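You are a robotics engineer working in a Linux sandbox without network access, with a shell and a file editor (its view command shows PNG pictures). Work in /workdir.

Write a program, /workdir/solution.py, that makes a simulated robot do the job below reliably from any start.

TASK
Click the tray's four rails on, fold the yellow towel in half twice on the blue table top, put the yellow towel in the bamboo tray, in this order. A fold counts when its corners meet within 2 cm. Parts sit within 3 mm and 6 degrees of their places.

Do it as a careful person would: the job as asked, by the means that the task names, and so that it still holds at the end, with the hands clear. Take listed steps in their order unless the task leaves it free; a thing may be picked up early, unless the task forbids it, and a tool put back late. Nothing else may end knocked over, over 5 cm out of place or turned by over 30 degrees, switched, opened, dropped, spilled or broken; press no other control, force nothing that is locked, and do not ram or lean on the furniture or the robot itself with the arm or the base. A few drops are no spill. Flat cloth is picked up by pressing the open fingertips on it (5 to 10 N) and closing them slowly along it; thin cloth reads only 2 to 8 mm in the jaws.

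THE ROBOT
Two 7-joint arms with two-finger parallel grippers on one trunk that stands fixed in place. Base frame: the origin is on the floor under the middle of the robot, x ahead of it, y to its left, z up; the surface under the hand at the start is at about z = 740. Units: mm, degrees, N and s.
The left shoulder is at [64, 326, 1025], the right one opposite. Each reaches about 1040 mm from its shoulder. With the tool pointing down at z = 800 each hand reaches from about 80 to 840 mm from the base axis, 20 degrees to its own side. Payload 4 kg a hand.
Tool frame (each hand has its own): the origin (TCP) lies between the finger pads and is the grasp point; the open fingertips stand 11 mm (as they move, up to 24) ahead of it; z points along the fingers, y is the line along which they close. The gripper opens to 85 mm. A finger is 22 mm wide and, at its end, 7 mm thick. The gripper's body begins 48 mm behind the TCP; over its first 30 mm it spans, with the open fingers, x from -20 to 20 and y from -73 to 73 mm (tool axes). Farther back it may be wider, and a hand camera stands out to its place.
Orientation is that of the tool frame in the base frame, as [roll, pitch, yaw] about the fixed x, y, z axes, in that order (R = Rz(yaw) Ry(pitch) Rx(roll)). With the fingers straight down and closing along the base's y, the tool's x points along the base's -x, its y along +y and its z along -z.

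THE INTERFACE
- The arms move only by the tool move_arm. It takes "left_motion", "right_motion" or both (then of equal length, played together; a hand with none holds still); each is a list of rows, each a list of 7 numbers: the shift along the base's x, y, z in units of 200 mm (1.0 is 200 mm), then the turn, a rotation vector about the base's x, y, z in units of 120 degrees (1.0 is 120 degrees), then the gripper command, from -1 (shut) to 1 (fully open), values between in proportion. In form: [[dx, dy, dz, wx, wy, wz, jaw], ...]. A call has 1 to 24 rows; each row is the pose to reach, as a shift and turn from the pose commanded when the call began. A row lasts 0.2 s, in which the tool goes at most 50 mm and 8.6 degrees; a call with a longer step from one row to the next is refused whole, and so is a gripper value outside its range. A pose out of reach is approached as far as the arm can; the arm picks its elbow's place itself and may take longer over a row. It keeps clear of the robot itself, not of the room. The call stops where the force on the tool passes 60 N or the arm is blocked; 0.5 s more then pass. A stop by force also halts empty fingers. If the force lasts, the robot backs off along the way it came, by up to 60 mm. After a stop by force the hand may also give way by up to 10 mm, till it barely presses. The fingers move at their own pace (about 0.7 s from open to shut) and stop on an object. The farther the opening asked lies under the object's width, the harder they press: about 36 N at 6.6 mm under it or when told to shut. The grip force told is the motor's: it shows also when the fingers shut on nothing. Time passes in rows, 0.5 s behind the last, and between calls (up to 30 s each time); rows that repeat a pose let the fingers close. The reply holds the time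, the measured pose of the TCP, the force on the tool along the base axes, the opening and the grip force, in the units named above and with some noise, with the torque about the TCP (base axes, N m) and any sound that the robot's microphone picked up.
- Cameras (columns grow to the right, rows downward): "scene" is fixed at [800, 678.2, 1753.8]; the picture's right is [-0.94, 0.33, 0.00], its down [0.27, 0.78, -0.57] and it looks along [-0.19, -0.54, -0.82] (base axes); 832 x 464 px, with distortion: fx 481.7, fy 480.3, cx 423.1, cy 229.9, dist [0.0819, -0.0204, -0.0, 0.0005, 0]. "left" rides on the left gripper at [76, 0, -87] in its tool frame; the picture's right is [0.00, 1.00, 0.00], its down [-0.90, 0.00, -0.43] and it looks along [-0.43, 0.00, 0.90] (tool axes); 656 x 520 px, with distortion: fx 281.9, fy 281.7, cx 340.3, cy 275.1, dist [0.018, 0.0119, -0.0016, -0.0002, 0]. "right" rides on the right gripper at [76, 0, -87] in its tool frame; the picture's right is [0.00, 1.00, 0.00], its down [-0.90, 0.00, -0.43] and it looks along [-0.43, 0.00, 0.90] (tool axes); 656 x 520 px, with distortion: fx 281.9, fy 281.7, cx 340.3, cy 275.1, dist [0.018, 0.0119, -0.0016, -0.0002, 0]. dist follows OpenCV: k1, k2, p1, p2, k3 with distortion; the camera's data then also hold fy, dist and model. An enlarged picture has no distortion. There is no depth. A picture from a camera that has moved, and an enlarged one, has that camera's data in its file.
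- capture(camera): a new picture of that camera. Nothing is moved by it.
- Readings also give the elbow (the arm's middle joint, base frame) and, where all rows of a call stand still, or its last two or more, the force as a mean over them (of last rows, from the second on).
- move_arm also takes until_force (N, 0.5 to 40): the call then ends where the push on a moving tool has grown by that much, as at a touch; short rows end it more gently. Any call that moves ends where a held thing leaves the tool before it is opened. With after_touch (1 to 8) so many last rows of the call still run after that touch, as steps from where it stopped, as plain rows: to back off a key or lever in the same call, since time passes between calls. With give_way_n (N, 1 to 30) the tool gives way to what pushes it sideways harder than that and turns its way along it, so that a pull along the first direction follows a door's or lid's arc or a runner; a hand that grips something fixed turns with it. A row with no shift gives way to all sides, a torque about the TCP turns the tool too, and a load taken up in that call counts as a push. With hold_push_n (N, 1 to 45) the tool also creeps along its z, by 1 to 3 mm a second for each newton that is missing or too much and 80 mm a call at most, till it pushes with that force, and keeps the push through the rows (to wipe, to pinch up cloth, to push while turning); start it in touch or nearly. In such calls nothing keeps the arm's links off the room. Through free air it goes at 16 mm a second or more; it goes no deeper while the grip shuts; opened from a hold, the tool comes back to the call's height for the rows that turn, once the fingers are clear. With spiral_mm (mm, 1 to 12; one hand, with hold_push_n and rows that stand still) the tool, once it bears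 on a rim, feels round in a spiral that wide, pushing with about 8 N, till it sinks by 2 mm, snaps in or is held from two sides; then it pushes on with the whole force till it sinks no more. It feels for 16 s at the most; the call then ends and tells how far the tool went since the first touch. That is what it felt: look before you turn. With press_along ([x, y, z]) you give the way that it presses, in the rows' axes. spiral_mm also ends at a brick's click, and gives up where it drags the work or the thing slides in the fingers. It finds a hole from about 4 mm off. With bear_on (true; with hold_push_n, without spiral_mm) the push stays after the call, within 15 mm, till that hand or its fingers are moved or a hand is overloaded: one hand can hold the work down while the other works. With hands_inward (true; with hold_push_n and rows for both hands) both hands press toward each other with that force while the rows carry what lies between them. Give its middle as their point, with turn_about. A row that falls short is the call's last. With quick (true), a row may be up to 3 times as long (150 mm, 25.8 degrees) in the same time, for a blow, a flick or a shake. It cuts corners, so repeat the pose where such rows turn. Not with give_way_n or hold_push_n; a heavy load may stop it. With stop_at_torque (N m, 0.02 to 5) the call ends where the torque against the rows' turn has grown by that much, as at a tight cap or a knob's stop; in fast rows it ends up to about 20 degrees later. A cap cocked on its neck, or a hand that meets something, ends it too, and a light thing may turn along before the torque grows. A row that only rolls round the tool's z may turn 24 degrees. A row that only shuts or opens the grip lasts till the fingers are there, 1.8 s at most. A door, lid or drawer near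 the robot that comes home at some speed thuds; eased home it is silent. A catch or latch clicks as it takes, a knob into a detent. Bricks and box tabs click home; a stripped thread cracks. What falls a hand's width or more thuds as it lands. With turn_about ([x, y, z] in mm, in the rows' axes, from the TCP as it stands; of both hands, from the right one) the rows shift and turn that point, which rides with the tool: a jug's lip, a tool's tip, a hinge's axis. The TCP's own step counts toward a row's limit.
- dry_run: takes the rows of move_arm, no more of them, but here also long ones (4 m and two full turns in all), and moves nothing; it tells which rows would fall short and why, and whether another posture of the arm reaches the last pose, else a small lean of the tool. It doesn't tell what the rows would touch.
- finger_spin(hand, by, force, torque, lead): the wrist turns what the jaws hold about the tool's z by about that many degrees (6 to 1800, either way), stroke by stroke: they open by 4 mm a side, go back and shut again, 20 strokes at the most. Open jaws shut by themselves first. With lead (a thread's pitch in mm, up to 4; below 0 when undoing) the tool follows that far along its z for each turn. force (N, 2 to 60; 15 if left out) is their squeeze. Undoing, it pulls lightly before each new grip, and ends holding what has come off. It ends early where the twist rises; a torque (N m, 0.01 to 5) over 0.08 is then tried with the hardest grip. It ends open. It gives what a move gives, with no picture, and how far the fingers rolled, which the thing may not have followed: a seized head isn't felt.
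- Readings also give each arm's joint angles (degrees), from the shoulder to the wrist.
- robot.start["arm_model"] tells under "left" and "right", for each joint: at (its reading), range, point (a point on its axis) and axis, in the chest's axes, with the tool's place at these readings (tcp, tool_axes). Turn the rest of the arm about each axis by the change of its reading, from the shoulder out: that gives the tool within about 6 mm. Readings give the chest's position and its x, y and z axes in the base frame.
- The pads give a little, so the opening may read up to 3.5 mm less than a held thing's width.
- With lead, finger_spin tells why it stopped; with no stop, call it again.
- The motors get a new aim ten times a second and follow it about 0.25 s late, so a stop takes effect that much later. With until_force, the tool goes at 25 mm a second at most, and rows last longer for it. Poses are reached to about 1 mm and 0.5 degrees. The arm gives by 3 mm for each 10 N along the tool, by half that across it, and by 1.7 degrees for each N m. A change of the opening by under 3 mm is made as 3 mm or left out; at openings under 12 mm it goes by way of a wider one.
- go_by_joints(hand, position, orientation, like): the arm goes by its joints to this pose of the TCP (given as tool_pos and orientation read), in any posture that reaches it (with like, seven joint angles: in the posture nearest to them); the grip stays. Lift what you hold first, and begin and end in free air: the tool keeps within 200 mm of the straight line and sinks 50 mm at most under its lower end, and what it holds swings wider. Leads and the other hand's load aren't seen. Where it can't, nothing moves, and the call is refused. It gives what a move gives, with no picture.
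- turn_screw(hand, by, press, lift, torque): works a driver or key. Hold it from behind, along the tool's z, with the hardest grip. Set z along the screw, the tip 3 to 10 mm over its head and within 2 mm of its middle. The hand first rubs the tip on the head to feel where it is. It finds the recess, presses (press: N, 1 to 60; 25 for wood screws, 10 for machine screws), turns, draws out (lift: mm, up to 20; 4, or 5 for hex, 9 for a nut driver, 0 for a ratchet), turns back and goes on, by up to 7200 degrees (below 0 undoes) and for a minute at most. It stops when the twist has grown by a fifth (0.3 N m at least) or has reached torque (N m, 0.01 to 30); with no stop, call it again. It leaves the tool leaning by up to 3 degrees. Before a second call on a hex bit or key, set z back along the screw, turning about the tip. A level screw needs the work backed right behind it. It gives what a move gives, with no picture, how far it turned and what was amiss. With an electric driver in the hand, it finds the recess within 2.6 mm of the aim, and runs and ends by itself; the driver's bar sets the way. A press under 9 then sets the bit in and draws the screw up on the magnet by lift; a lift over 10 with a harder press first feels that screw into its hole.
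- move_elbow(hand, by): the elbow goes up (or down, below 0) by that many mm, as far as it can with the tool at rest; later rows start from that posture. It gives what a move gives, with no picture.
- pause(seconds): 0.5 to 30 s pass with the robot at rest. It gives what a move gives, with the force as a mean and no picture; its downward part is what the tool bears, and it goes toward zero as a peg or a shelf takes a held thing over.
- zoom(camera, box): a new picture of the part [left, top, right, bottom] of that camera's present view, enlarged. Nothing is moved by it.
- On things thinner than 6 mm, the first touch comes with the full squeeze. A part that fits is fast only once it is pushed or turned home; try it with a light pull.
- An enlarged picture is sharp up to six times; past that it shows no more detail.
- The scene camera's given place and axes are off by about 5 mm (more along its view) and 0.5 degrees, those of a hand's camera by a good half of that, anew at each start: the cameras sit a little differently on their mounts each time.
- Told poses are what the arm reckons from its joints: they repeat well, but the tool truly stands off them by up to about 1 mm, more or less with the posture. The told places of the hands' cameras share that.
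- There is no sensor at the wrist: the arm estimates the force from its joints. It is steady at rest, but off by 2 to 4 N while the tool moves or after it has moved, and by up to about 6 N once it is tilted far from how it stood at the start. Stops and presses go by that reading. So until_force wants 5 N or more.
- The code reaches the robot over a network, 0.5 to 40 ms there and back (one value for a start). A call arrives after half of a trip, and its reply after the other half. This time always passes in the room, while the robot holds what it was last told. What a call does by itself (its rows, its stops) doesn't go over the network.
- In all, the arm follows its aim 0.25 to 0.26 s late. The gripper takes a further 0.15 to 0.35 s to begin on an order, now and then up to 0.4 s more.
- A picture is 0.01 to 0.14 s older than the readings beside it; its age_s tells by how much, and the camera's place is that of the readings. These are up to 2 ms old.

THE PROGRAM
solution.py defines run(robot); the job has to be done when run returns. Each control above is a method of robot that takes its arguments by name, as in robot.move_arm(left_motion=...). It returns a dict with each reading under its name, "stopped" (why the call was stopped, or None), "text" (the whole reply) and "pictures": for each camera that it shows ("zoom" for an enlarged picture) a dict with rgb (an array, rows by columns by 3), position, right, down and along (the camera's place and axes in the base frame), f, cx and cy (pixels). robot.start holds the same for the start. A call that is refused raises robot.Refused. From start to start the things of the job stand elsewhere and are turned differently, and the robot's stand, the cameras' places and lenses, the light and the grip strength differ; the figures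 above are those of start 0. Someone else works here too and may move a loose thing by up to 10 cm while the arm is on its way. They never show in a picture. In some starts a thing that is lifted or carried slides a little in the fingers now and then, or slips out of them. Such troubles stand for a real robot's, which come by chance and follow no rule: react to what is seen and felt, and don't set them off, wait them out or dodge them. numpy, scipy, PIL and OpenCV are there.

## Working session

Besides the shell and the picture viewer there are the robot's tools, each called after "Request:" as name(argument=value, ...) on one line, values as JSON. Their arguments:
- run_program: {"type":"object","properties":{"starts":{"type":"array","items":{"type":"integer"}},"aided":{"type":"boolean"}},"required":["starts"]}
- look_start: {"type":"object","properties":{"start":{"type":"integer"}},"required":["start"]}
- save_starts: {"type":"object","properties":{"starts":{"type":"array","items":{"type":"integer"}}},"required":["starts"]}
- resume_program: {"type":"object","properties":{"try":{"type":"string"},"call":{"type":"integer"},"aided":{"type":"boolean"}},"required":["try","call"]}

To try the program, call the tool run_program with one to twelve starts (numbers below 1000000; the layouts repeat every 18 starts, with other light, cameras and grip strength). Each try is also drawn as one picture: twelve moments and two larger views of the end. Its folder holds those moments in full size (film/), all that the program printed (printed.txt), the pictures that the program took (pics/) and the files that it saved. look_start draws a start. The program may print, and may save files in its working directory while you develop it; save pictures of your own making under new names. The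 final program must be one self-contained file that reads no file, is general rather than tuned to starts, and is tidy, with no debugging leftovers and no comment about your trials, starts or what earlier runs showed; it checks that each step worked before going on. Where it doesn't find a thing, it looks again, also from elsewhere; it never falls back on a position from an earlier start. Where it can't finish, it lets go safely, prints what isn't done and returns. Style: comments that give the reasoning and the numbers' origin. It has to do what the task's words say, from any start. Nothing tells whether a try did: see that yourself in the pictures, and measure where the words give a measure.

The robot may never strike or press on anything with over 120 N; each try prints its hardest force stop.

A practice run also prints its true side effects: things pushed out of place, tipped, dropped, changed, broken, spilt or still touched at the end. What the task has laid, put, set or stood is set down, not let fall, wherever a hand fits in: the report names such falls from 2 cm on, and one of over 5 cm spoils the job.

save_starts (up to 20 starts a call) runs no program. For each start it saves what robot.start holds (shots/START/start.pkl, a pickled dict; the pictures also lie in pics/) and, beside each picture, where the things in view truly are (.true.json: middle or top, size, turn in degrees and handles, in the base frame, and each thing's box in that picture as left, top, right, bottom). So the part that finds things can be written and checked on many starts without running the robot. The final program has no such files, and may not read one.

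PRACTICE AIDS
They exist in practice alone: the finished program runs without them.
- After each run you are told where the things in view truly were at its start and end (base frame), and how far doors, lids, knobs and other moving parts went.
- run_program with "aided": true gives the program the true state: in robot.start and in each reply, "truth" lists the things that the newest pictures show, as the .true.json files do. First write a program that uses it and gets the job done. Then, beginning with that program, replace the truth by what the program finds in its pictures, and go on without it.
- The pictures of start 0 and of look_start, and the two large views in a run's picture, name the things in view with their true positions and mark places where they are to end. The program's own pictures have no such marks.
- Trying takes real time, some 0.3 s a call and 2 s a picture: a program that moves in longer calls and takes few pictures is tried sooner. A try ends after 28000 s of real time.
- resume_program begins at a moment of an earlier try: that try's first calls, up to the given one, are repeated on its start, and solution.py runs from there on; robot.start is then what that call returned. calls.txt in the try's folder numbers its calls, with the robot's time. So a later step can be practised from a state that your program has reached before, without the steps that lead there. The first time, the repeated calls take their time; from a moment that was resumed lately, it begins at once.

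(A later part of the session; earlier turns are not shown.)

```bash
cd /workdir; python3 dev/an7.py 084_start199 084_start201 084_start200; cat dev/an7.py; cat dev/main.py; cat dev/hooks.py
```

```text
084_start199
  see 0.27  P2t ( 14   6   0) P1b (  9  -6   2) P1t ( 12  -7   4) 
  see 0.27  P2t ( 14   6   0) P1b (  9  -6   2) P1t ( 12  -7   4) 
  pinched   P2t ( 13   6  -1) P1b ( 10 -10   0) P1t ( 12 -11   1) P2b-tip (-22 -88   0)8.10 7.50  34
  carried   P2t ( 39   0 -41) P1b ( 25  -5 -30) P1t ( 12  -8 -10) P2b-tip (-25   1 -93)6.30 4.80  238
  down      P2t ( 33 -31  11) P1b ( 25 -29  12) P1t ( 13 -18   0) P2b-tip (-29 -92 -11)6.30 4.80  53
  open      P2t ( 31 -36   2) P1b ( 23 -33   3) P1t ( 12 -17   0) P2b-tip (-30 -110 -11)50.7 50.1  35
  off       P2t ( 31 -36   2) P1b ( 23 -33   3) P1t ( 12 -17   0) P2b-tip (-31 -110 -92)50.7 50.1  35
  see 0.26  P2t ( 31 -36   2) P1b ( 23 -33   3) P1t ( 12 -17   0) 
084_start201
  see 0.28  P2t ( -7   4   0) P1b ( 26 -14   5) P1t ( -2   9   4) 
  see 0.27  P2t ( -7   4   0) P1b ( 26 -14   5) P1t ( -2   9   4) 
  pinched   P2t ( -8   6  -1) P1b ( 23 -18   5) P1t ( -2   8   2) P2b-tip (-37 -95   0)7.20 10.4  36
  carried   P2t (-115  55  40) P1b ( 12 -13  12) P1t (-123  35  92) P2b-tip (116 -42 -184)3.60 8.80  238
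  down      P2t (-150  47  -8) P1b ( -4  11  19) P1t (-157  84 -29) P2b-tip (147 -176  22)3.60 8.80  63
  open      P2t (-148  47 -19) P1b ( -3  14  14) P1t (-155  85 -38) P2b-tip (144 -202  30)50.4 50.4  65
  off       P2t (-148  47 -19) P1b ( -3  14  14) P1t (-155  85 -38) P2b-tip (143 -202 -49)50.4 50.4  65
  see 0.28  P2t (-148  47 -19) P1b ( -3  14  14) P1t (-155  85 -38) 
084_start200
  see 0.50  P2t (  6   2   7) P1b (-283 -140   2) P1t (-264 -150   2) 
  see 0.50  P2t (  5   2   6) P1b (-292 -123   3) P1t (-277 -132   2) 
084_start200
  see 0.50  P2t (  5   2   6) P1b (-292 -123   3) P1t (-277 -132   2) 
  pinched   P2t (  6   2   7) P1b (-291 -124   2) P1t (-276 -130   2) P2b-tip (631 248 -255)7.10 85.3  25
  under     P2t (  5   2   7) P1b (-289 -129   2) P1t (-273 -133   2) P2b-tip (248 194 -32)6.10 72.1  78
  entered   P2t (  5   2   7) P1b (-286 -130   1) P1t (-271 -133   2) P2b-tip (196 160 -35)6.10 84.7  78
  scooped   P2t (  5   3   6) P1b (-286 -118  18) P1t (-285 -112  14) P2b-tip (248 132  -7)6.10 2.40  78
  carried   P2t (  8  13  -6) P1b (  8   8 300) P1t (  2  11 291) P2b-tip (-41   2 -276)4.40 2.40  351
  at C      P2t (  0   3  -4) P1b ( 18  29  51) P1t ( 10  37  48) P2b-tip (-52 -42 -33)4.40 2.40  61
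  open      P2t ( -1   4  -3) P1b (  6   9  29) P1t (  0  16  20) P2b-tip (-44 -26 -20)43.9 23.5  35
  off       P2t ( -1   4  -1) P1b ( -1   2   5) P1t ( -3  14   1) P2b-tip (-22  10 -72)43.9 23.5  25
  see 0.26  P2t ( -1   4  -1) P1b ( -1   2   5) P1t ( -3  14   1) 
084_start200
  see 0.26  P2t ( -3   3  -1) P1b ( -2   1   5) P1t ( -9  11   1) 
  see 0.26  P2t ( -3   3  -1) P1b ( -2   1   5) P1t ( -9  11   1) 
  pinched   P2t ( -1   3  -1) P1b ( -3   2   5) P1t (-10  14   1) P2b-tip (-33 -99   0)7.50 8.80  38
  carried   P2t (  0   7  -3) P1b ( -3  -6   1) P1t (-12   0  21) P2b-tip ( -4  -1 -113)6.80 7.10  237
  down      P2t (  0   2  -2) P1b ( -2   0   5) P1t (-10  18  -2) P2b-tip (-21 -109  -9)6.50 7.10  52
  open      P2t (  0   1  -2) P1b ( -3   0   5) P1t (-10  18  -2) P2b-tip (-25 -122 -10)50.3 50.3  34
  off       P2t (  0   1  -2) P1b ( -3   0   5) P1t (-10  18  -2) P2b-tip (-26 -123 -90)50.3 50.3  34
  see 0.25  P2t (  0   1  -2) P1b ( -3   0   5) P1t (-10  18  -2) 
# stow in detail
import re,sys,glob,json,numpy as np
C=lambda l:np.array(json.loads(re.search(r'\[\[.*?\]\]',l).group(0)),float)
fr=lambda a:np.array([[np.cos(np.radians(a)),np.sin(np.radians(a)),0],[-np.sin(np.radians(a)),np.cos(np.radians(a)),0],[0,0,1]])
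S=lambda v:'('+' '.join('%3d'%x for x in np.round(v))+')'
for run in sys.argv[1:]:
  for d in sorted(glob.glob(f'/workdir/runs/{run}*')):
    L=open(d+'/log.txt').read().split('\n'); order=None; on=False
    for i,l in enumerate(L):
        if 'TRIAL (' in l: held=C(L[i+1])[:,2]
        if 'FOLD1' in l:
            c=C(L[i-1]); o=np.argsort(c[:,1]); order=[*sorted(o[:2],key=lambda k:held[k]),*sorted(o[2:],key=lambda k:held[k])]
        if 'FOLD2' in l:
            on=True; print(d[-12:]); a=65; l=L[i-1]
        if on and '[[' in l and ('tips' in l or ' see ' in l):
            tag=l.split(']')[1].split('[')[0].strip()
            if tag=='carried': a=90
            c=C(l)[order]; r=(c-c[2])@fr(a).T
            t=C(l.split('tips')[1]) if 'tips' in l else None
            print('  %-9s P2t %s P1b %s P1t %s'%(tag,S(r[3]),S(r[0]),S(r[1])), '' if t is None else 'P2b-tip '+S((c[2]-t[1])@fr(a).T)+l.split(' w ')[1].split('tips')[0]+l.split('top')[1])


# ---------------------------------------------------------------- the job

ONCE = np.array([317.0, 224.0, 316.0, 224.0])       # the sides of the outline of a true first fold
TWICE = np.array([158.0, 234.0, 166.0, 226.0])      # and of a true second fold


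def misfit(shape, sides, weights=1.0):
    """By about how much the corners of a fold miss each other, as far as its outline tells."""
    return max((np.abs(shape.lengths - sides) * weights).max(), shape.faults.max())


def fold_towel(bench):
    """Look how the towel lies, do the step that follows from that, and look again."""
    folds, smoothed, tries = 0, 0, 0
    for _ in range(16):
        try:
            if not folds:
                if tray_box(bench.tray)[:, 1].max() > -225:     # the open towel needs the middle of the top
                    locate_tray(bench)
                    drag_tray(bench, np.array([min(bench.tray[0], 600), -345, bench.tray[2] - wrap(bench.tray[2], 180)]))
                first_fold(bench, *spread(bench))
                folds, smoothed = 1, 0
            cloth = see_towel(bench, 360)
            shape = cloth.shape(0)
            dbg_fold(bench, cloth, folds, smoothed)
            # A layer that falls short lengthens the outline by only half as much.
            missed = misfit(shape, ONCE, [1, 2, 1, 2])
            if folds == 2 and misfit(cloth.shape(SLANT), TWICE) < 30:
                return
            if missed > 45:
                folds = 0
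            elif smoothed < 2:
                smoothed += 1
                smooth(bench, cloth, shape)
            else:
                folds, smoothed, tries = 2, 1, tries + 1
                second_fold(bench, shape, max(1.0, tries / 2))
        except Mishap as mishap:
            print("Trying again, because", mishap)
            let_go(bench)
    raise Stuck("its corners would not meet")


def put_in_tray(bench):
    """The tray is first drawn to where both hands reach across it."""
    place = (max(bench.table[0] - 184, 450), -290)
    for _ in range(4):
        try:
            locate_tray(bench)
            drag_tray(bench, np.array([*place, bench.tray[2] + wrap(90 - bench.tray[2], 180)]))
            stow(bench, see_towel(bench, 300).shape(80))
        except Mishap as mishap:
            print("Trying again, because", mishap)
            let_go(bench)
        cloth = see_towel(bench, 300)
        dbg_stowed(bench, cloth)
        gaps = tray_gap(bench, cloth.outline)
        if gaps.max() < 5:
            return
        if gaps.min() < 1:      # a pinch would meet the rails
            raise Stuck("the towel hangs over a rail")
    raise Stuck("the towel could not be carried")


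def run(robot):
    bench = Bench(robot)
    steps = [("click the four rails on", click_rails_on), ("fold the towel twice", fold_towel),
             ("put the towel in the tray", put_in_tray)]
    try:
        survey(bench)
        while steps:
            steps[0][1](bench)
            del steps[0]
        print("The rails are on, and the folded towel lies in the tray.")
    except (Mishap, Stuck) as trouble:
        print(f"Stopped, because {trouble}. Not done:", "; ".join(name for name, _ in steps))
        with suppress(Mishap):
            empty_hands(bench)
        let_go(bench)


def keep(A):
    _pickle.dump({k:v for k,v in vars(A).items() if k not in('robot','reply','overview')},open(f'state{_N[0]}.pkl','wb'))
def boot(robot,state=None,n='',hl=0,hr=0):
    A=Bench(robot)
    if state:
        d=_pickle.load(open(f'/workdir/runs/{state}/state{n}.pkl','rb')); q=d.pop('q'); vars(A).update(d)
        hl,hr=q['left'][3],q['right'][3]
    for h,hd in zip(HANDS,(hl,hr)):
        A.q[h][3]=hd+wrap(A.q[h][3]-hd); A.q[h][6]=A.width(h) if A.width(h)>14 else 0
    return A
def tc(tag=''):
    t=truth('towel')
    if not t: log(tag,'towel unseen'); return None
    t=t[0]; c=np.array(t['own_corners']); D=np.linalg.norm(c[:,None]-c,axis=2).round().astype(int)
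    log(tag,str(c.astype(int).tolist()).replace(', ',','),[D[0,1],D[1,2],D[2,3],D[3,0],D[0,2],D[1,3]],t['lies_open'],int(t['top_z']))
    return c
def draw(C,size=330):
    v=C.view; L=grid(C.middle,180,(size*.8,size),742,1.4); im=np.clip(v.sample(L,np.exp(v.log)-12),0,255).astype(np.uint8).copy()
    px=lambda p:tuple(int(x) for x in ((L[0,0,:2]-p)/1.4)[::-1])
    for k in np.flatnonzero(C.pointed): cv2.putText(im,f'{C.pointed[k]:.1f}',px(C.outline[k]),0,.4,(255,255,255),1)
    for t in truth('towel'):
        for i,c in enumerate(t['own_corners']): cv2.circle(im,px(np.array(c[:2])),3,(255,0,0),1)
    if C.shape(0).faults.max()<30: cv2.polylines(im,[np.array([px(p) for p in C.shape(0).corners])],True,(0,255,255),1)
    cv2.putText(im,f'{C.area:.2f}',(4,34),0,.45,(255,255,255),1)
    cv2.imwrite(f'c{_N[0]:03d}.png',im[...,::-1])
_see=see_towel; _C=[None]
def see_towel(A,*a):
    C=_see(A,*a); draw(C); keep(A); tc(f'see {C.area:.2f}'); _C[0]=C; return C
trace('unroll',after=lambda r,b,c,s,k:['side',k,s.faults,s.lengths])
trace('free_corner',after=lambda r,b,c,s:[s.faults,s.lengths])
def dbg_entry(e): log('   entry',e)
_fmt0=_fmt
def _fmt(x): return '' if isinstance(x,Cloth) else _fmt0(x)
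def show(A,tag):
    if 'truth' not in A.robot.start: return log(tag,'w',A.width('left'),A.width('right'))
    A.robot.capture(camera='scene'); t=truth('towel'); c=np.array(t[0]['own_corners']) if t else np.zeros((4,3))
    D=np.linalg.norm(c[:,None]-c,axis=2).round().astype(int)
    log(tag,str((c-[0,0,740]).round().astype(int).tolist()).replace(', ',','),[D[0,1],D[1,2],D[2,3],D[3,0],D[0,2],D[1,3]],'w',A.width('left'),A.width('right'),'tips',str([(tip_of(A.q[h])-[0,0,740]).round().astype(int).tolist() for h in HANDS]).replace(', ',','),'top',t and int(t[0]['top_z']-740)); return c
def dbg_corners(A,C): log('   corners',list(C.values()))
def dbg_seen(A,g,s): log('   guess',g,'seen',s); show(A,'  under')
def dbg_mark(A,t,pics=1):
    if t!='slid': show(A,'  '+t)
    if t=='entered': A.robot.capture(camera='right')
def dbg_trial(A,p,L): log('TRIAL',p,'crease',L); show(A,'  at C')
def dbg_fold(A,C,folds,smoothed):
    S=C.shape(SLANT if folds==2 else 0)
    log('FOLD2' if folds==2 else 'IRON1' if smoothed else 'FOLD1',S.lengths,S.faults,S.skew,'misfit',misfit(S,TWICE) if folds==2 else misfit(S,ONCE,[1,2,1,2]))
def dbg_stowed(A,C):
    S=C.shape(0); log('STOWED',S.lengths,S.faults,S.corners.mean(0),A.tray,'gap',tray_gap(A,C.outline).max())
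_carry=carry
def carry(b,st,step=18.):
    _carry(b,st,step)
    if len(st)>1: show(b,'  carried')
_pe=pinch_edge
def pinch_edge(b,*a,**k):
    r=_pe(b,*a,**k); show(b,'  pinched'); log('   corners',list(r.values())); return r
_sp=spread
_NS=[0]
def spread(A):
    _NS[0]+=1
    if _NS[0]>2 or (_NS[0]>1 and _C[0].area<0.7): raise Stuck('dev: no respread')
    r=_sp(A); S=_C[0].shape(0); log('SPREAD',S.lengths,S.faults,S.skew); return r
_cr=click_rails_on
def click_rails_on(A): _cr(A); log('RAILS DONE',0,{}); keep(A)
_run=run
def run(robot):
    try: _run(robot)
    except Exception: log('FAILED',_tb.format_exc()[-700:]); raise
```

```bash
cd /workdir; for s in 199 201 194 196; do echo == $s; grep -n "FOLD1\|IRON1\|FOLD2\|STOWED\|TRIAL\|pinched\|scooped\|Trying\|corners \[" runs/084_start$s/log.txt | cut -c1-230 | tail -22; done; cat dev/pic.py; cat dev/an4.py
```

```text
== 199
57:[445 603s]   pinched [[395,227,1],[388,-181,1],[700,-192,1],[707,218,5]] (408 312 410 312 518 511) w 3.30 5.10 tips [[690,218,1],[414,224,1]] top 20
61:[459 626s] TRIAL (0.88 0.00) crease (10.0 -1.00)
64:[469 637s] TRIAL (0.90 -5.50) crease (-1.00 0.00)
69:[478 646s] FOLD1 [324.9 228.7 318.1 226.2] [4.2 4.8 4.8 4.2] 2.27 misfit 9.45
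71:[514 689s] IRON1 [320.5 225.7 319.6 227.7] [3.8 5.7 5.7 3.8] 1.74 misfit 7.42
73:[550 733s] IRON1 [318.8 225.1 322.2 227.3] [2.8 4.  4.  3.9] 1.08 misfit 6.61
74:[557 744s]   pinched [[428,-17,2],[430,-21,1],[419,297,1],[422,300,2]] (5 318 4 317 314 321) w 6.90 85.2 tips [[623,28,1],[400,-400,256]] top 20
80:[569 761s]   scooped [[427,-14,25],[426,-16,23],[419,293,1],[423,297,2]] (3 310 6 312 308 314) w 6.30 2.40 tips [[611,37,56],[452,13,8]] top 73
83:[607 830s] TRIAL 0.90 crease (163.5 162.5)
88:[616 840s] FOLD2 [160.6 234.5 161.3 236.6] [10.4  5.8 11.1 11.1] 10.8 misfit 11.1
92:[641 878s]   pinched [[537,-28,3],[535,-29,2],[522,-34,2],[522,-20,1]] (2 14 14 17 16 16) w 8.10 7.50 tips [[504,184,2],[451,23,2]] top 34
99:[661 910s] STOWED [253.2 144.8 234.4 170.2] [23.7  6.3 12.2 23.7] [ 453.6 -289.3] [ 449.  -292.6   89.1] gap 0.00
== 201
36:[241 340s]   pinched [[390,222,1],[389,-190,1],[700,-191,2],[705,219,2]] (412 311 410 315 516 517) w 4.00 6.80 tips [[687,218,1],[409,218,1]] top 19
40:[255 364s] TRIAL (0.88 0.00) crease (2.00 4.00)
43:[265 375s] TRIAL (0.90 1.00) crease (0.00 6.00)
46:[275 385s] TRIAL (0.91 4.00) crease (-1.00 0.00)
51:[284 394s] FOLD1 [322.1 228.8 322.5 221. ] [ 5.8 12.  12.   5.6] 5.21 misfit 12.0
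53:[320 438s] IRON1 [316.8 224.4 329.6 227.8] [ 4.3  4.2 10.4 10.4] 12.9 misfit 13.6
55:[356 479s] IRON1 [313.9 224.9 329.5 232.3] [ 4.1  3.2 11.6 11.6] 10.8 misfit 16.5
56:[363 489s]   pinched [[406,-31,2],[432,-44,3],[427,273,1],[427,284,2]] (29 317 11 316 305 328) w 7.20 85.1 tips [[606,-2,1],[399,-400,256]] top 22
62:[375 506s]   scooped [[405,-27,22],[430,-36,28],[427,273,1],[427,283,2]] (27 310 10 311 302 320) w 4.30 2.30 tips [[595,9,54],[427,-2,8]] top 75
65:[389 526s] TRIAL 0.90 crease (173.5 94.5)
70:[398 535s] FOLD2 [164.  238.1 169.5 226.7] [12.5  5.2 11.  11. ] 3.96 misfit 12.5
73:[425 570s]   pinched [[496,-45,4],[530,-33,7],[504,-46,2],[495,-51,1]] (36 29 10 7 8 40) w 7.20 10.4 tips [[535,168,2],[434,28,2]] top 36
80:[448 603s] STOWED [226.  214.1 216.6 157.3] [44.1 44.1  3.2  3.7] [ 471.  -278.1] [ 448.3 -292.1   88.3] gap 44.8
== 194
48:[366 507s]   pinched [[395,217,1],[391,-186,1],[703,-194,1],[708,215,7]] (403 312 409 313 514 511) w 2.20 2.20 tips [[689,215,1],[413,216,1]] top 21
52:[380 532s] TRIAL (0.88 0.00) crease (5.00 -4.00)
55:[390 542s] TRIAL (0.88 -4.50) crease (0.00 -1.00)
60:[399 550s] FOLD1 [325.4 228.2 312.4 226.5] [4.6 4.6 4.5 8.7] 0.17 misfit 8.71
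62:[435 592s] IRON1 [321.2 226.7 318.6 227.8] [3.2 4.8 4.8 4.3] 2.31 misfit 7.70
64:[471 636s] IRON1 [320.2 225.9 322.3 226.5] [4.2 3.2 4.6 4.6] 1.55 misfit 6.26
65:[478 647s]   pinched [[472,-26,3],[442,-33,1],[432,283,1],[434,286,7]] (31 316 7 314 312 319) w 6.70 85.1 tips [[635,14,1],[399,-400,256]] top 18
71:[490 663s]   scooped [[469,-26,24],[440,-29,18],[430,280,1],[429,277,7]] (30 310 7 306 309 306) w 6.30 3.30 tips [[623,22,55],[466,1,8]] top 72
74:[496 671s] PRINT Trying again, because the fingers did not get the corner flat
76:[504 681s] FOLD2 [227.3 324.9 225.7 308.3] [ 3.3 10.2 10.2  3.5] 15.5 misfit 90.9
78:[540 726s] FOLD2 [224.3 321.2 227.2 315.7] [3.3 7.4 7.4 3.4] 7.41 misfit 89.7
79:[547 736s]   pinched [[475,-41,3],[445,-45,1],[430,272,1],[431,269,7]] (30 317 7 313 316 314) w 7.80 85.1 tips [[636,4,1],[400,-401,257]] top 22
85:[559 752s]   scooped [[474,-38,25],[442,-40,19],[428,266,1],[426,256,8]] (33 307 12 298 308 297) w 7.00 3.70 tips [[626,12,56],[467,-11,8]] top 71
88:[565 759s] PRINT Trying again, because the fingers did not get the corner flat
91:[574 777s] FOLD2 [227.5 326.8 225.7 306.7] [ 4.6 13.2 13.2  3.8] 14.5 misfit 92.8
93:[610 822s] FOLD2 [224.6 326.2 226.2 313.1] [ 3.5 12.3 12.3  2.9] 7.21 misfit 92.2
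94:[617 832s]   pinched [[476,-56,2],[446,-56,1],[427,260,1],[426,252,7]] (30 317 10 312 320 309) w 7.00 85.1 tips [[639,-7,1],[400,-401,256]] top 20
100:[629 849s]   scooped [[449,-58,28],[443,-53,17],[426,257,1],[424,248,7]] (13 311 11 308 317 302) w 7.00 2.20 tips [[627,1,55],[469,-25,9]] top 70
103:[643 869s] TRIAL 0.90 crease (162.5 185.5)
108:[652 878s] FOLD2 [163.4 234.9 167.  226.2] [8.7 6.2 6.2 8.7] 4.29 misfit 8.66
111:[683 916s]   pinched [[538,-70,4],[538,-73,3],[543,-75,1],[513,-48,1]] (3 6 40 33 8 35) w 7.80 8.50 tips [[529,150,2],[459,-8,3]] top 33
118:[703 946s] STOWED [223.5 154.3 224.2 155.6] [5.3 5.3 3.5 5. ] [ 483.7 -284. ] [ 483.3 -290.2   90.4] gap 0.00
== 196
38:[296 420s]   pinched [[444,225,0],[430,-185,1],[738,-191,2],[744,215,3]] (410 308 406 300 509 509) w 3.20 2.90 tips [[727,214,1],[458,217,2]] top 19
42:[310 444s] TRIAL (0.88 0.00) crease (-1.00 -3.00)
45:[320 455s] TRIAL (0.87 -1.00) crease (-2.00 -2.00)
50:[329 464s] FOLD1 [321.2 228.  316.9 225.8] [4.1 5.7 6.7 6.7] 5.82 misfit 7.95
52:[365 507s] IRON1 [316.4 223.  320.2 227. ] [4.2 4.2 4.2 4.2] 2.66 misfit 5.98
54:[401 551s] IRON1 [317.  222.2 320.2 228.2] [3.2 3.1 4.8 4.8] 1.87 misfit 8.48
56:[409 565s]   pinched [[494,-63,3],[496,-61,1],[484,257,1],[488,254,3]] (3 318 5 317 320 315) w 5.20 85.2 tips [[683,-16,2],[399,-400,255]] top 31
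62:[421 582s]   scooped [[491,-58,26],[494,-55,23],[486,254,1],[490,251,3]] (5 310 5 310 313 307) w 3.20 2.30 tips [[670,-9,53],[517,-30,8]] top 82
65:[435 602s] TRIAL 0.90 crease (163.5 95.5)
70:[445 614s] FOLD2 [155.9 237.1 169.5 223.6] [4.7 8.4 8.4 6.9] 7.03 misfit 8.40
73:[470 650s]   pinched [[565,-43,6],[583,-41,4],[580,-42,1],[558,-33,1]] (18 4 24 13 16 26) w 8.50 8.10 tips [[574,176,2],[499,27,3]] top 33
80:[490 680s] STOWED [225.3 151.3 217.8 169.9] [ 6.1  6.   8.6 11.2] [ 534.2 -286. ] [ 535.7 -290.5   90.2] gap 0.00
import sys,glob,re
# python3 dev/pic.py RUN_startN call... -> picture files of these calls
d='/workdir/runs/'+sys.argv[1]
caps=[int(l.split()[0]) for l in open(d+'/calls.txt') if re.search(r'capture|zoom',l) and l.split()[0].isdigit()]
pp=sorted([p for p in glob.glob(d+'/pics/*.png') if not p.split('/')[-1].startswith('000')],key=lambda p:int(p.split('/')[-1].split('_')[0]))
print(*[pp[caps.index(int(c))] for c in sys.argv[2:]])
import re,sys,glob,json,numpy as np
np.set_printoptions(precision=0,suppress=True)
C=lambda l:np.array(json.loads(re.search(r'\[\[.*?\]\]',l).group(0)),float)
fr=lambda a:np.array([[np.cos(np.radians(a)),np.sin(np.radians(a))],[-np.sin(np.radians(a)),np.cos(np.radians(a))]])
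S=lambda v:'(%3d %3d)'%tuple(np.round(v))
mx=lambda c:np.linalg.norm(c[:,None]-c,axis=2).max()
for d in sorted(glob.glob(f'/workdir/runs/{sys.argv[1]}_*')):
    L=open(d+'/log.txt').read().split('\n'); out=d.split('_')[-1]+' '; order=None; tr=[]
    for i,l in enumerate(L):
        if 'RAILS DONE' in l: out+=l.split('DONE')[1][:60]
        if 'SPREAD' in l: tr=[]; out+='\n  '+l[l.index(' '):][:80]
        if 'TRIAL (' in l: tr.append(l.split('TRIAL')[1].replace('crease','')); held=C(L[i+1])[:,2]
        if 'MISHAP' in l or 'PRINT' in l and 'RAILS DONE' in ''.join(L[:i]): out+='\n  ! '+l[-90:]
        if 'reopen' in l and '>' in l: out+='\n  REOPEN'
        if 'FAILED' in l: out+='\n  FAILED '+[x for x in L if x.strip()][-1][-90:]
        try:
            if 'FOLD1' in l:
                c=C(L[i-1]); o=np.argsort(c[:,1]); order=[*sorted(o[:2],key=lambda k:held[k]),*sorted(o[2:],key=lambda k:held[k])]; c=c[order]
                out+='\n  F1'+''.join(tr)+'\n     P1 %s P2 %s'%(S((c[1]-c[0])[:2]),S((c[3]-c[2])[:2]))+l.split('FOLD1')[1]
            if 'IRON1' in l:
                c=C(L[i-1])[order]; out+='\n  ir P1 %s P2 %s'%(S((c[1]-c[0])[:2]),S((c[3]-c[2])[:2]))+l.split('IRON1')[1]+' top '+[x for x in L[:i] if ' see ' in x][-2][-4:]+L[i-1][-4:]
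            if ('pinched' in l or 'scooped' in l) and order: out+=' w'+l.split(' w ')[1].split(' tips')[0]
            for tag,a in (('TAUT2',65),('SHIFTED',90),('FOLD2',65),('CYCLE',65),('STOWED',90)):
                if tag in l:
                    c=C(L[i-1])[order]; r=(c-c[2])[:,:2]@fr(a).T
                    out+='\n  %-6s MAX %2d  P2t %s P1t %s P1b %s '%(tag,round(mx(c)),S(r[3]),S(r[1]),S(r[0]))+l.split(tag)[1].split('[[')[0][:56]
        except Exception as e: out+='\n  ?'+tag
    print(out)
```

```bash
cd /workdir; cat dev/lib.py
```

```text
from collections import namedtuple
from contextlib import suppress

import cv2
import numpy as np
from scipy import ndimage
from scipy.optimize import least_squares
from scipy.spatial.transform import Rotation

HANDS = ("left", "right")
OTHER = {"left": "right", "right": "left"}
SIDE = {"left": 1.0, "right": -1.0}
SHOULDER = {"left": np.array([64.0, 326.0, 1025.0]), "right": np.array([64.0, -326.0, 1025.0])}
UPPER_ARM, FOREARM, WRIST = 421.0, 314.0, 310.0     # from the arm model; WRIST ends at the TCP
REACH = 712.0                               # shoulder to wrist: 735 with a straight elbow, less a margin
TIP = 24.0                                  # nearly shut fingertips stand this far ahead of the TCP
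CAMERA = np.array([76.0, 0.0, -87.0])       # a hand camera's place in the tool frame
GAZE = np.array([-0.125, 0.0, 0.992])       # halfway between the picture's top and the fingertips
TABLE_Z = 740.0
TABLE_HALF = np.array([314.0, 487.0])       # of the blue top, along x and y
UP, DOWN = np.array([0.0, 0.0, 1.0]), [0.0, 0.0, -1.0]


class Mishap(Exception):
    """A step went wrong in a way that a new look and another try may mend."""


class Stuck(Exception):
    """A step can't be done; the text says why."""


def unit(v):
    v = np.asarray(v, float)
    return v / max(np.linalg.norm(v), 1e-9)


def way(deg):
    return np.array([np.cos(np.radians(deg)), np.sin(np.radians(deg))])


def angle(v):
    return float(np.degrees(np.arctan2(v[1], v[0])))


def wrap(deg, period=360.0):
    return (deg + period / 2) % period - period / 2


def across(v):
    return np.array([-v[1], v[0]])


def at(xy, z):
    return np.array([xy[0], xy[1], z], float)


def dist(a, b):
    return float(np.linalg.norm(np.asarray(a, float) - np.asarray(b, float)))


def ramp(value, low, high):
    return np.clip((value - low) / (high - low), 0, 1)


def grid(centre, heading, half, z, cell):
    """Points of a level rectangle; rows run along heading, columns to its left."""
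    u = np.arange(-half[0], half[0] + cell / 2, cell)[:, None, None]
    v = np.arange(-half[1], half[1] + cell / 2, cell)[None, :, None]
    return at(centre, z) + u * at(way(heading), 0) + v * at(across(way(heading)), 0)


def disc(radius):
    return cv2.getStructuringElement(cv2.MORPH_ELLIPSE, (2 * int(round(radius)) + 1,) * 2)


def largest_patch(mask):
    labels, count = ndimage.label(mask)
    return labels == 1 + np.bincount(labels.ravel())[1:].argmax() if count else mask


# ---------------------------------------------------------------- poses

def pose(point, heading, lean=(0.0, 0.0), opening=85.0):
    """A hand's state as [x, y, z, heading, lean x, lean y, opening].

    heading is the compass direction of the tool's x (the camera's side) with the fingers
    down; it is never wrapped, so that paths keep off the wrist's stop at about +-180.
    lean then tips the fingers toward that level direction by its length in degrees."""
    return np.array([*point, heading, *lean, opening], float)


def swing(lean):
    return Rotation.from_rotvec([lean[1], -lean[0], 0.0], degrees=True).as_matrix()


def axes(q):
    c, s = way(q[3])
    return swing(q[4:6]) @ np.array([[c, s, 0.0], [s, -c, 0.0], [0.0, 0.0, -1.0]])


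def changed(q, point=None, heading=None, lean=None, opening=None, shift=(0, 0, 0)):
    return pose((q[:3] if point is None else np.asarray(point, float)) + shift,
                q[3] if heading is None else heading, q[4:6] if lean is None else lean,
                q[6] if opening is None else opening)


def tip_of(q):
    return q[:3] + TIP * axes(q)[:, 2]


def tip_pose(tip, heading, lean=(0.0, 0.0), opening=85.0):
    """The pose that has the shut fingertips at that point."""
    q = pose(tip, heading, lean, opening)
    q[:3] -= TIP * axes(q)[:, 2]
    return q


def finger_pose(q, toward):
    """Shift a pose so that one open finger's tip stands where the shut tips would, and the other
    finger beside it in that level direction. The tips draw back by 13 mm as the jaws open fully."""
    _, y, z = axes(q).T
    return changed(q, shift=np.sign(y[:2] @ toward) * y * q[6] / 2 + 13 * (q[6] / 85) ** 2 * z)


def in_reach(hand, q):
    """Whether the arm, elbow up, gets there without straightening or bending the wrist to its stop (117)."""
    z = axes(q)[:, 2]
    line = q[:3] - WRIST * z - SHOULDER[hand]
    span = np.linalg.norm(line)
    if not 300 < span <= REACH:
        return False
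    line /= span
    at_wrist = np.arccos((span ** 2 + FOREARM ** 2 - UPPER_ARM ** 2) / (2 * span * FOREARM))
    forearm = line * np.cos(at_wrist) - unit(UP - line[2] * line) * np.sin(at_wrist)
    return forearm @ z > np.cos(np.radians(107))


def outward(hand, point):
    return angle(np.asarray(point[:2]) - SHOULDER[hand][:2])


def heading_near(hand, point, heading, period=360.0):
    """The same heading, counted from the middle of the wrist's range (camera outward)."""
    middle = outward(hand, point)
    return middle + wrap(heading - middle, period)


def reaching(hand, tip, heading, lean=(0.0, 0.0), opening=85.0):
    """Fingertips at tip, leaning away from the shoulder by as little as the reach demands."""
    for extra in range(0, 90, 2):
        q = tip_pose(tip, heading, lean + extra * way(outward(hand, tip)), opening)
        if in_reach(hand, q):
            return q
    return tip_pose(tip, heading, lean, opening)


def viewing(hand, point, heading, distance):
    """The pose that has point in the middle of what the hand's camera sees past the open fingers."""
    for lean in range(0, 60, 2):
        q = pose(point, heading, lean * way(outward(hand, point)))
        q[:3] -= axes(q) @ (CAMERA + distance * GAZE)
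        if in_reach(hand, q):
            break
    return q


def aside(hand, busy=(0.0, 0.0)):
    """Where an idle hand waits, clear of the busy one and of its camera's view."""
    return pose((400.0, SIDE[hand] * np.clip(SIDE[hand] * busy[1] + 320, 400, 640), 1020.0), 0.0)


# ---------------------------------------------------------------- pictures

class View:
    """A hand camera's picture, freed of distortion, with its colours measured against the blue top.

    red is log(R/G) and yellow is log(G/B), each less the top's own value, so that neither shade nor
    colour cast matters. Measured (red, yellow): top (0, 0), rail (0.45, 0.3), tray (0.4, 0.52),
    towel (0.45, 0.9 and more), the towel's stripes (0.25, 0.3)."""

    def __init__(self, picture, mount, opening, tint=None):
        self.K = np.array([[picture["f"], 0, picture["cx"]],
                           [0, picture.get("fy", picture["f"]), picture["cy"]], [0, 0, 1.0]])
        self.told = (np.array(picture["position"], float),
                     np.array([picture["right"], picture["down"], picture["along"]], float))
        self.correct(mount)
        rows, cols = picture["rgb"].shape[:2]
        u, v = cv2.initUndistortRectifyMap(self.K, np.array(picture.get("dist", np.zeros(5)), float),
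                                           None, self.K, (cols, rows), cv2.CV_32FC1)
        rgb = cv2.remap(picture["rgb"].astype(np.float32), u, v, cv2.INTER_LINEAR, None, cv2.BORDER_REPLICATE)
        self.log = np.log(cv2.GaussianBlur(rgb, (0, 0), 0.6) + 12.0)
        # The fingertips begin 0.10 to 0.16 below the optical axis, the knuckles 0.33 below it.
        side, low = np.abs(u - self.K[0, 2]) / self.K[0, 0], (v - self.K[1, 2]) / self.K[1, 1]
        gap, tips = opening / 255.0, 0.08 + 0.06 * opening / 85.0
        fingers = (low > tips) & (side > gap - 0.04) & (side < gap + 0.16 + 1.2 * (low - tips))
        self.seen = (u > 1) & (u < cols - 2) & (v > 1) & (v < rows - 2) & ~fingers & (low < 0.30)
        chroma = self.log[..., :2] - self.log[..., 1:]
        if tint is None:        # the top is the one large bluish thing in a first, wide view
            tint = chroma[self.seen][np.argsort(chroma[self.seen].sum(1))[self.seen.sum() // 8]]
        like_top = self.seen & (np.abs(chroma - tint).max(2) < 0.1)
        self.tint = np.median(chroma[like_top], axis=0) if like_top.sum() > 5000 else tint
        self.red, self.yellow = np.moveaxis(chroma - self.tint, 2, 0)
        self.blue = self.seen & (np.abs(self.red) < 0.14) & (np.abs(self.yellow) < 0.2)
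        self.dyed = self.seen & (self.yellow - self.red > 0.4) & (self.yellow > 0.7)

    def correct(self, mount):
        """mount: how far the camera truly sits off its told place (mm) and axes (degrees)."""
        place, R = self.told
        self.place = place + mount[:3] @ R
        self.R = Rotation.from_rotvec(mount[3:], degrees=True).as_matrix() @ R

    def pixels(self, points):
        c = (np.asarray(points, float) - self.place) @ self.R.T @ self.K.T
        return np.clip(c[..., :2] / np.maximum(c[..., 2:], 1e-3), -5000, 5000)

    def on_level(self, pixels, z):
        rays = np.column_stack([pixels, np.ones(len(pixels))]) @ np.linalg.inv(self.K).T @ self.R
        return self.place + rays * ((z - self.place[2]) / rays[:, 2])[:, None]

    def sample(self, points, image):
        """The image's values at a 2-d array of points; 0 outside the picture."""
        uv = self.pixels(points).astype(np.float32)
        return cv2.remap(image.astype(np.float32), uv[..., 0], uv[..., 1], cv2.INTER_LINEAR)

    def shows(self, points):
        return self.sample(points, self.seen) > 0.99

    def region(self, outline):
        """The pixels within a convex outline of points in space."""
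        mask = np.zeros(self.seen.shape, np.uint8)
        ahead = outline[(outline - self.place) @ self.R[2] > 30]
        if len(ahead):
            cv2.fillConvexPoly(mask, cv2.convexHull(np.round(self.pixels(ahead)).astype(np.int32)), 1)
        return mask > 0

    def edges(self, points, normals, span):
        """For each point of an expected outline: how far out (mm) the colour changes most."""
        steps = np.linspace(-span, span, 41)
        line = points[:, None] + steps[None, :, None] * normals[:, None]
        profile = ndimage.gaussian_filter1d(self.sample(line, self.log), 1.0, axis=1)
        slope = np.linalg.norm(np.gradient(profile, steps, axis=1), axis=2)
        k = np.clip(slope.argmax(1), 1, len(steps) - 2)
        a, b, c = (slope[np.arange(len(k)), k + i] for i in (-1, 0, 1))
        between = np.clip(0.5 * (a - c) / np.minimum(a - 2 * b + c, -1e-6), -1, 1)
        return steps[k] + between * (steps[1] - steps[0])


# ---------------------------------------------------------------- the robot at its table

class Bench:
    """The arms and their cameras, with what is known of the table and the tray."""

    def __init__(self, robot):
        self.robot = robot
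        self.q = {h: pose((0, 0, 0), -180.0 * SIDE[h]) for h in HANDS}
        self.mount = {h: np.zeros(6) for h in HANDS}
        self.tint = {h: None for h in HANDS}
        self.table = None           # middle of the blue top
        self.overview = []
        self.tray = None            # x, y and the heading of its length
        self.filled = set()         # sides of the tray that have their rail
        self.clicks = 0
        self.towel = None           # where to look for the towel first
        self.take(robot.start)

    def take(self, reply):
        """Rows are relative, so each call starts from the pose that was last measured."""
        self.reply = reply
        self.clicks += "snap" in str(reply.get("heard"))
        for h in HANDS:
            R = Rotation.from_euler("xyz", reply[h + "_orientation"], degrees=True).as_matrix()
            lean = unit(R[:2, 2]) * np.degrees(np.arccos(np.clip(-R[2, 2], -1, 1)))
            heading = angle((swing(lean).T @ R)[:2, 0])
            old = self.q[h]
            self.q[h] = pose(reply[h + "_tool_pos"], old[3] + wrap(heading - old[3]), lean, old[6])

    def width(self, hand):
        return self.reply[hand + "_grip_width"]

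    def rows(self, hand, states):
        start = self.q[hand]
        return [[*((q[:3] - start[:3]) / 200.0),
                 *(Rotation.from_matrix(axes(q) @ axes(start).T).as_rotvec(degrees=True) / 120.0),
                 float(np.clip(q[6] / 42.5 - 1, -1, 1))] for q in states]

    def move(self, step=42.0, turn=7.5, rest=0, **goals):
        """Go through one pose or a list of poses for each hand named, in rows of at most step mm and
        turn degrees; other keywords go to move_arm. Tells whether a touch that was asked for ended it."""
        paths = {h: np.atleast_2d(goals.pop(h)) for h in HANDS if h in goals}
        states = {h: [] for h in paths}
        last = {h: self.q[h] for h in paths}
        for k in range(len(next(iter(paths.values())))):
            gaps = [paths[h][k] - last[h] for h in paths]
            n = int(np.ceil(max(max(np.linalg.norm(g[:3]) / step, np.linalg.norm(g[3:6]) / turn, 1)
                                for g in gaps)))
            for h, gap in zip(paths, gaps):
                states[h] += [last[h] + gap * (i + 1) / n for i in range(n)]
                last[h] = paths[h][k]
        for h in paths:
            states[h] += [last[h]] * rest
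        total = len(states[h])
        size = int(np.ceil(total / np.ceil(total / 20)))
        for i in range(0, total, size):
            part = {h: states[h][i:i + size] for h in paths}
            try:
                reply = self.robot.move_arm(**{h + "_motion": self.rows(h, part[h]) for h in paths}, **goals)
            except self.robot.Refused as refusal:
                raise Mishap(f"a move was refused: {refusal}")
            for h in paths:
                self.q[h] = part[h][-1].copy()
            self.take(reply)
            if reply["stopped"] and "as much as was asked" in reply["stopped"]:
                return True
            if reply["stopped"] and "spiral_mm" not in goals:
                raise Mishap(reply["stopped"].split(";")[0])
            if "out of reach" in reply["text"]:
                raise Mishap("a pose was out of reach")
        return False

    def can_do(self, stations):
        """Whether the arms would get through these poses, one for each hand named at each station."""
        try:
            reply = self.robot.dry_run(**{h + "_motion": self.rows(h, [s[h] for s in stations]) for h in stations[0]})
        except self.robot.Refused:
            return False
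        return reply["text"].startswith("every row is in reach")

    def reset_posture(self, hand, q):
        """Go to q with the shoulder bent forward and the elbow up: all joints are mid-range there."""
        side, bearing = SIDE[hand], outward(hand, q)
        like = [-side * bearing, 25, 0, 85, 0, 70, -side * (q[3] - bearing)]
        try:
            reply = self.robot.go_by_joints(
                hand=hand, position=q[:3].tolist(), like=[float(a) for a in like],
                orientation=Rotation.from_matrix(axes(q)).as_euler("xyz", degrees=True).tolist())
        except self.robot.Refused:      # the posture stays as it is, which mostly does as well
            self.move(**{hand: changed(q, opening=self.q[hand][6])})
            return
        self.q[hand] = changed(q, opening=self.q[hand][6])
        self.take(reply)

    def part(self):
        """Of two hands that stand one behind the other, the nearer has its wrist under the other's
        elbow and can't rise. So it draws aside at the height it has."""
        if self.q["left"][1] - self.q["right"][1] < 160:
            for hand in sorted(HANDS, key=lambda h: self.q[h][0]):
                q, y = self.q[hand], np.clip(self.q[OTHER[hand]][1] + 250 * SIDE[hand], -300, 300)
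                goal = {hand: reaching(hand, (tip_of(q)[0], y, tip_of(q)[2]), q[3], opening=q[6])}
                if SIDE[hand] * (y - q[1]) > 100 and self.can_do([goal]):
                    return self.move(**goal)

    def go_empty(self, drift=60, **goals):
        """Move empty hands high over the table. Near the shoulder the arm's first and third joints
        drift apart, until the elbow sinks or a joint meets its stop: that is set right here."""
        def in_turn():      # who goes toward its own side goes first
            for hand in sorted(goals, key=lambda h: SIDE[h] * (self.q[h][1] - goals[h][1])):
                self.go_empty(drift, **{hand: goals[hand]})

        self.part()
        if len(goals) == 2 and self.q["left"][1] - self.q["right"][1] < 160:
            return in_turn()
        for hand in goals:
            joints = self.reply[hand + "_joint angles"]
            if abs(joints[2]) > drift or joints[3] < 0:
                self.lift(hand, 950)
                self.reset_posture(hand, pose((520.0, 300.0 * SIDE[hand], 1000.0), 0.0))
        # Arms that move together make way for each other with their elbows, but may meet on the way.
        if len(goals) == 2 and not self.can_do([goals]):
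            return in_turn()
        self.move(**goals)

    def grip(self, hand, opening):
        self.move(**{hand: changed(self.q[hand], opening=opening)})

    def lift(self, hand, z):
        """Straight up to z at least, leaning only if the reach demands it."""
        q = self.q[hand]
        if q[2] < z:
            self.move(**{hand: reaching(hand, tip_of(q) + (z - q[2]) * UP, q[3], q[4:6], q[6])})

    def look(self, hand):
        picture = self.robot.capture(camera=hand)["pictures"][hand]
        view = View(picture, self.mount[hand], self.width(hand), self.tint[hand])
        self.tint[hand] = view.tint
        return view

    def look_at(self, hand, xy, distance, heading=0.0):
        """A picture of that place on the table, with the other hand out of the way."""
        goal = viewing(hand, at(xy, TABLE_Z), heading, distance)
        self.go_empty(**{OTHER[hand]: aside(OTHER[hand], goal), hand: goal})
        return self.look(hand)

    def look_over(self):
        """Two pictures, the left hand's and the right hand's, that together show all within reach."""
        self.go_empty(**{h: viewing(h, at(self.table + [-70, 240 * SIDE[h]], TABLE_Z), 0, 530) for h in HANDS})
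        self.overview = [self.look(hand) for hand in HANDS]
        return self.overview

    def inside(self, xy):
        """How far xy lies within the edges of the blue top."""
        return (TABLE_HALF - np.abs(np.asarray(xy)[..., :2] - self.table)).min(-1)


def find_table(views):
    """The middle of the top's rectangle that takes in the most blue and the least else."""
    cell = 4.0
    level = grid((620.0, 0.0), 0, (700, 900), TABLE_Z, cell)
    votes = sum(v.sample(level, 2.0 * largest_patch(v.blue) - v.seen) for v in views)
    score = ndimage.uniform_filter(votes, 2 * (TABLE_HALF // cell) + 1, mode="constant")
    return level[np.unravel_index(score.argmax(), score.shape)][:2]
```

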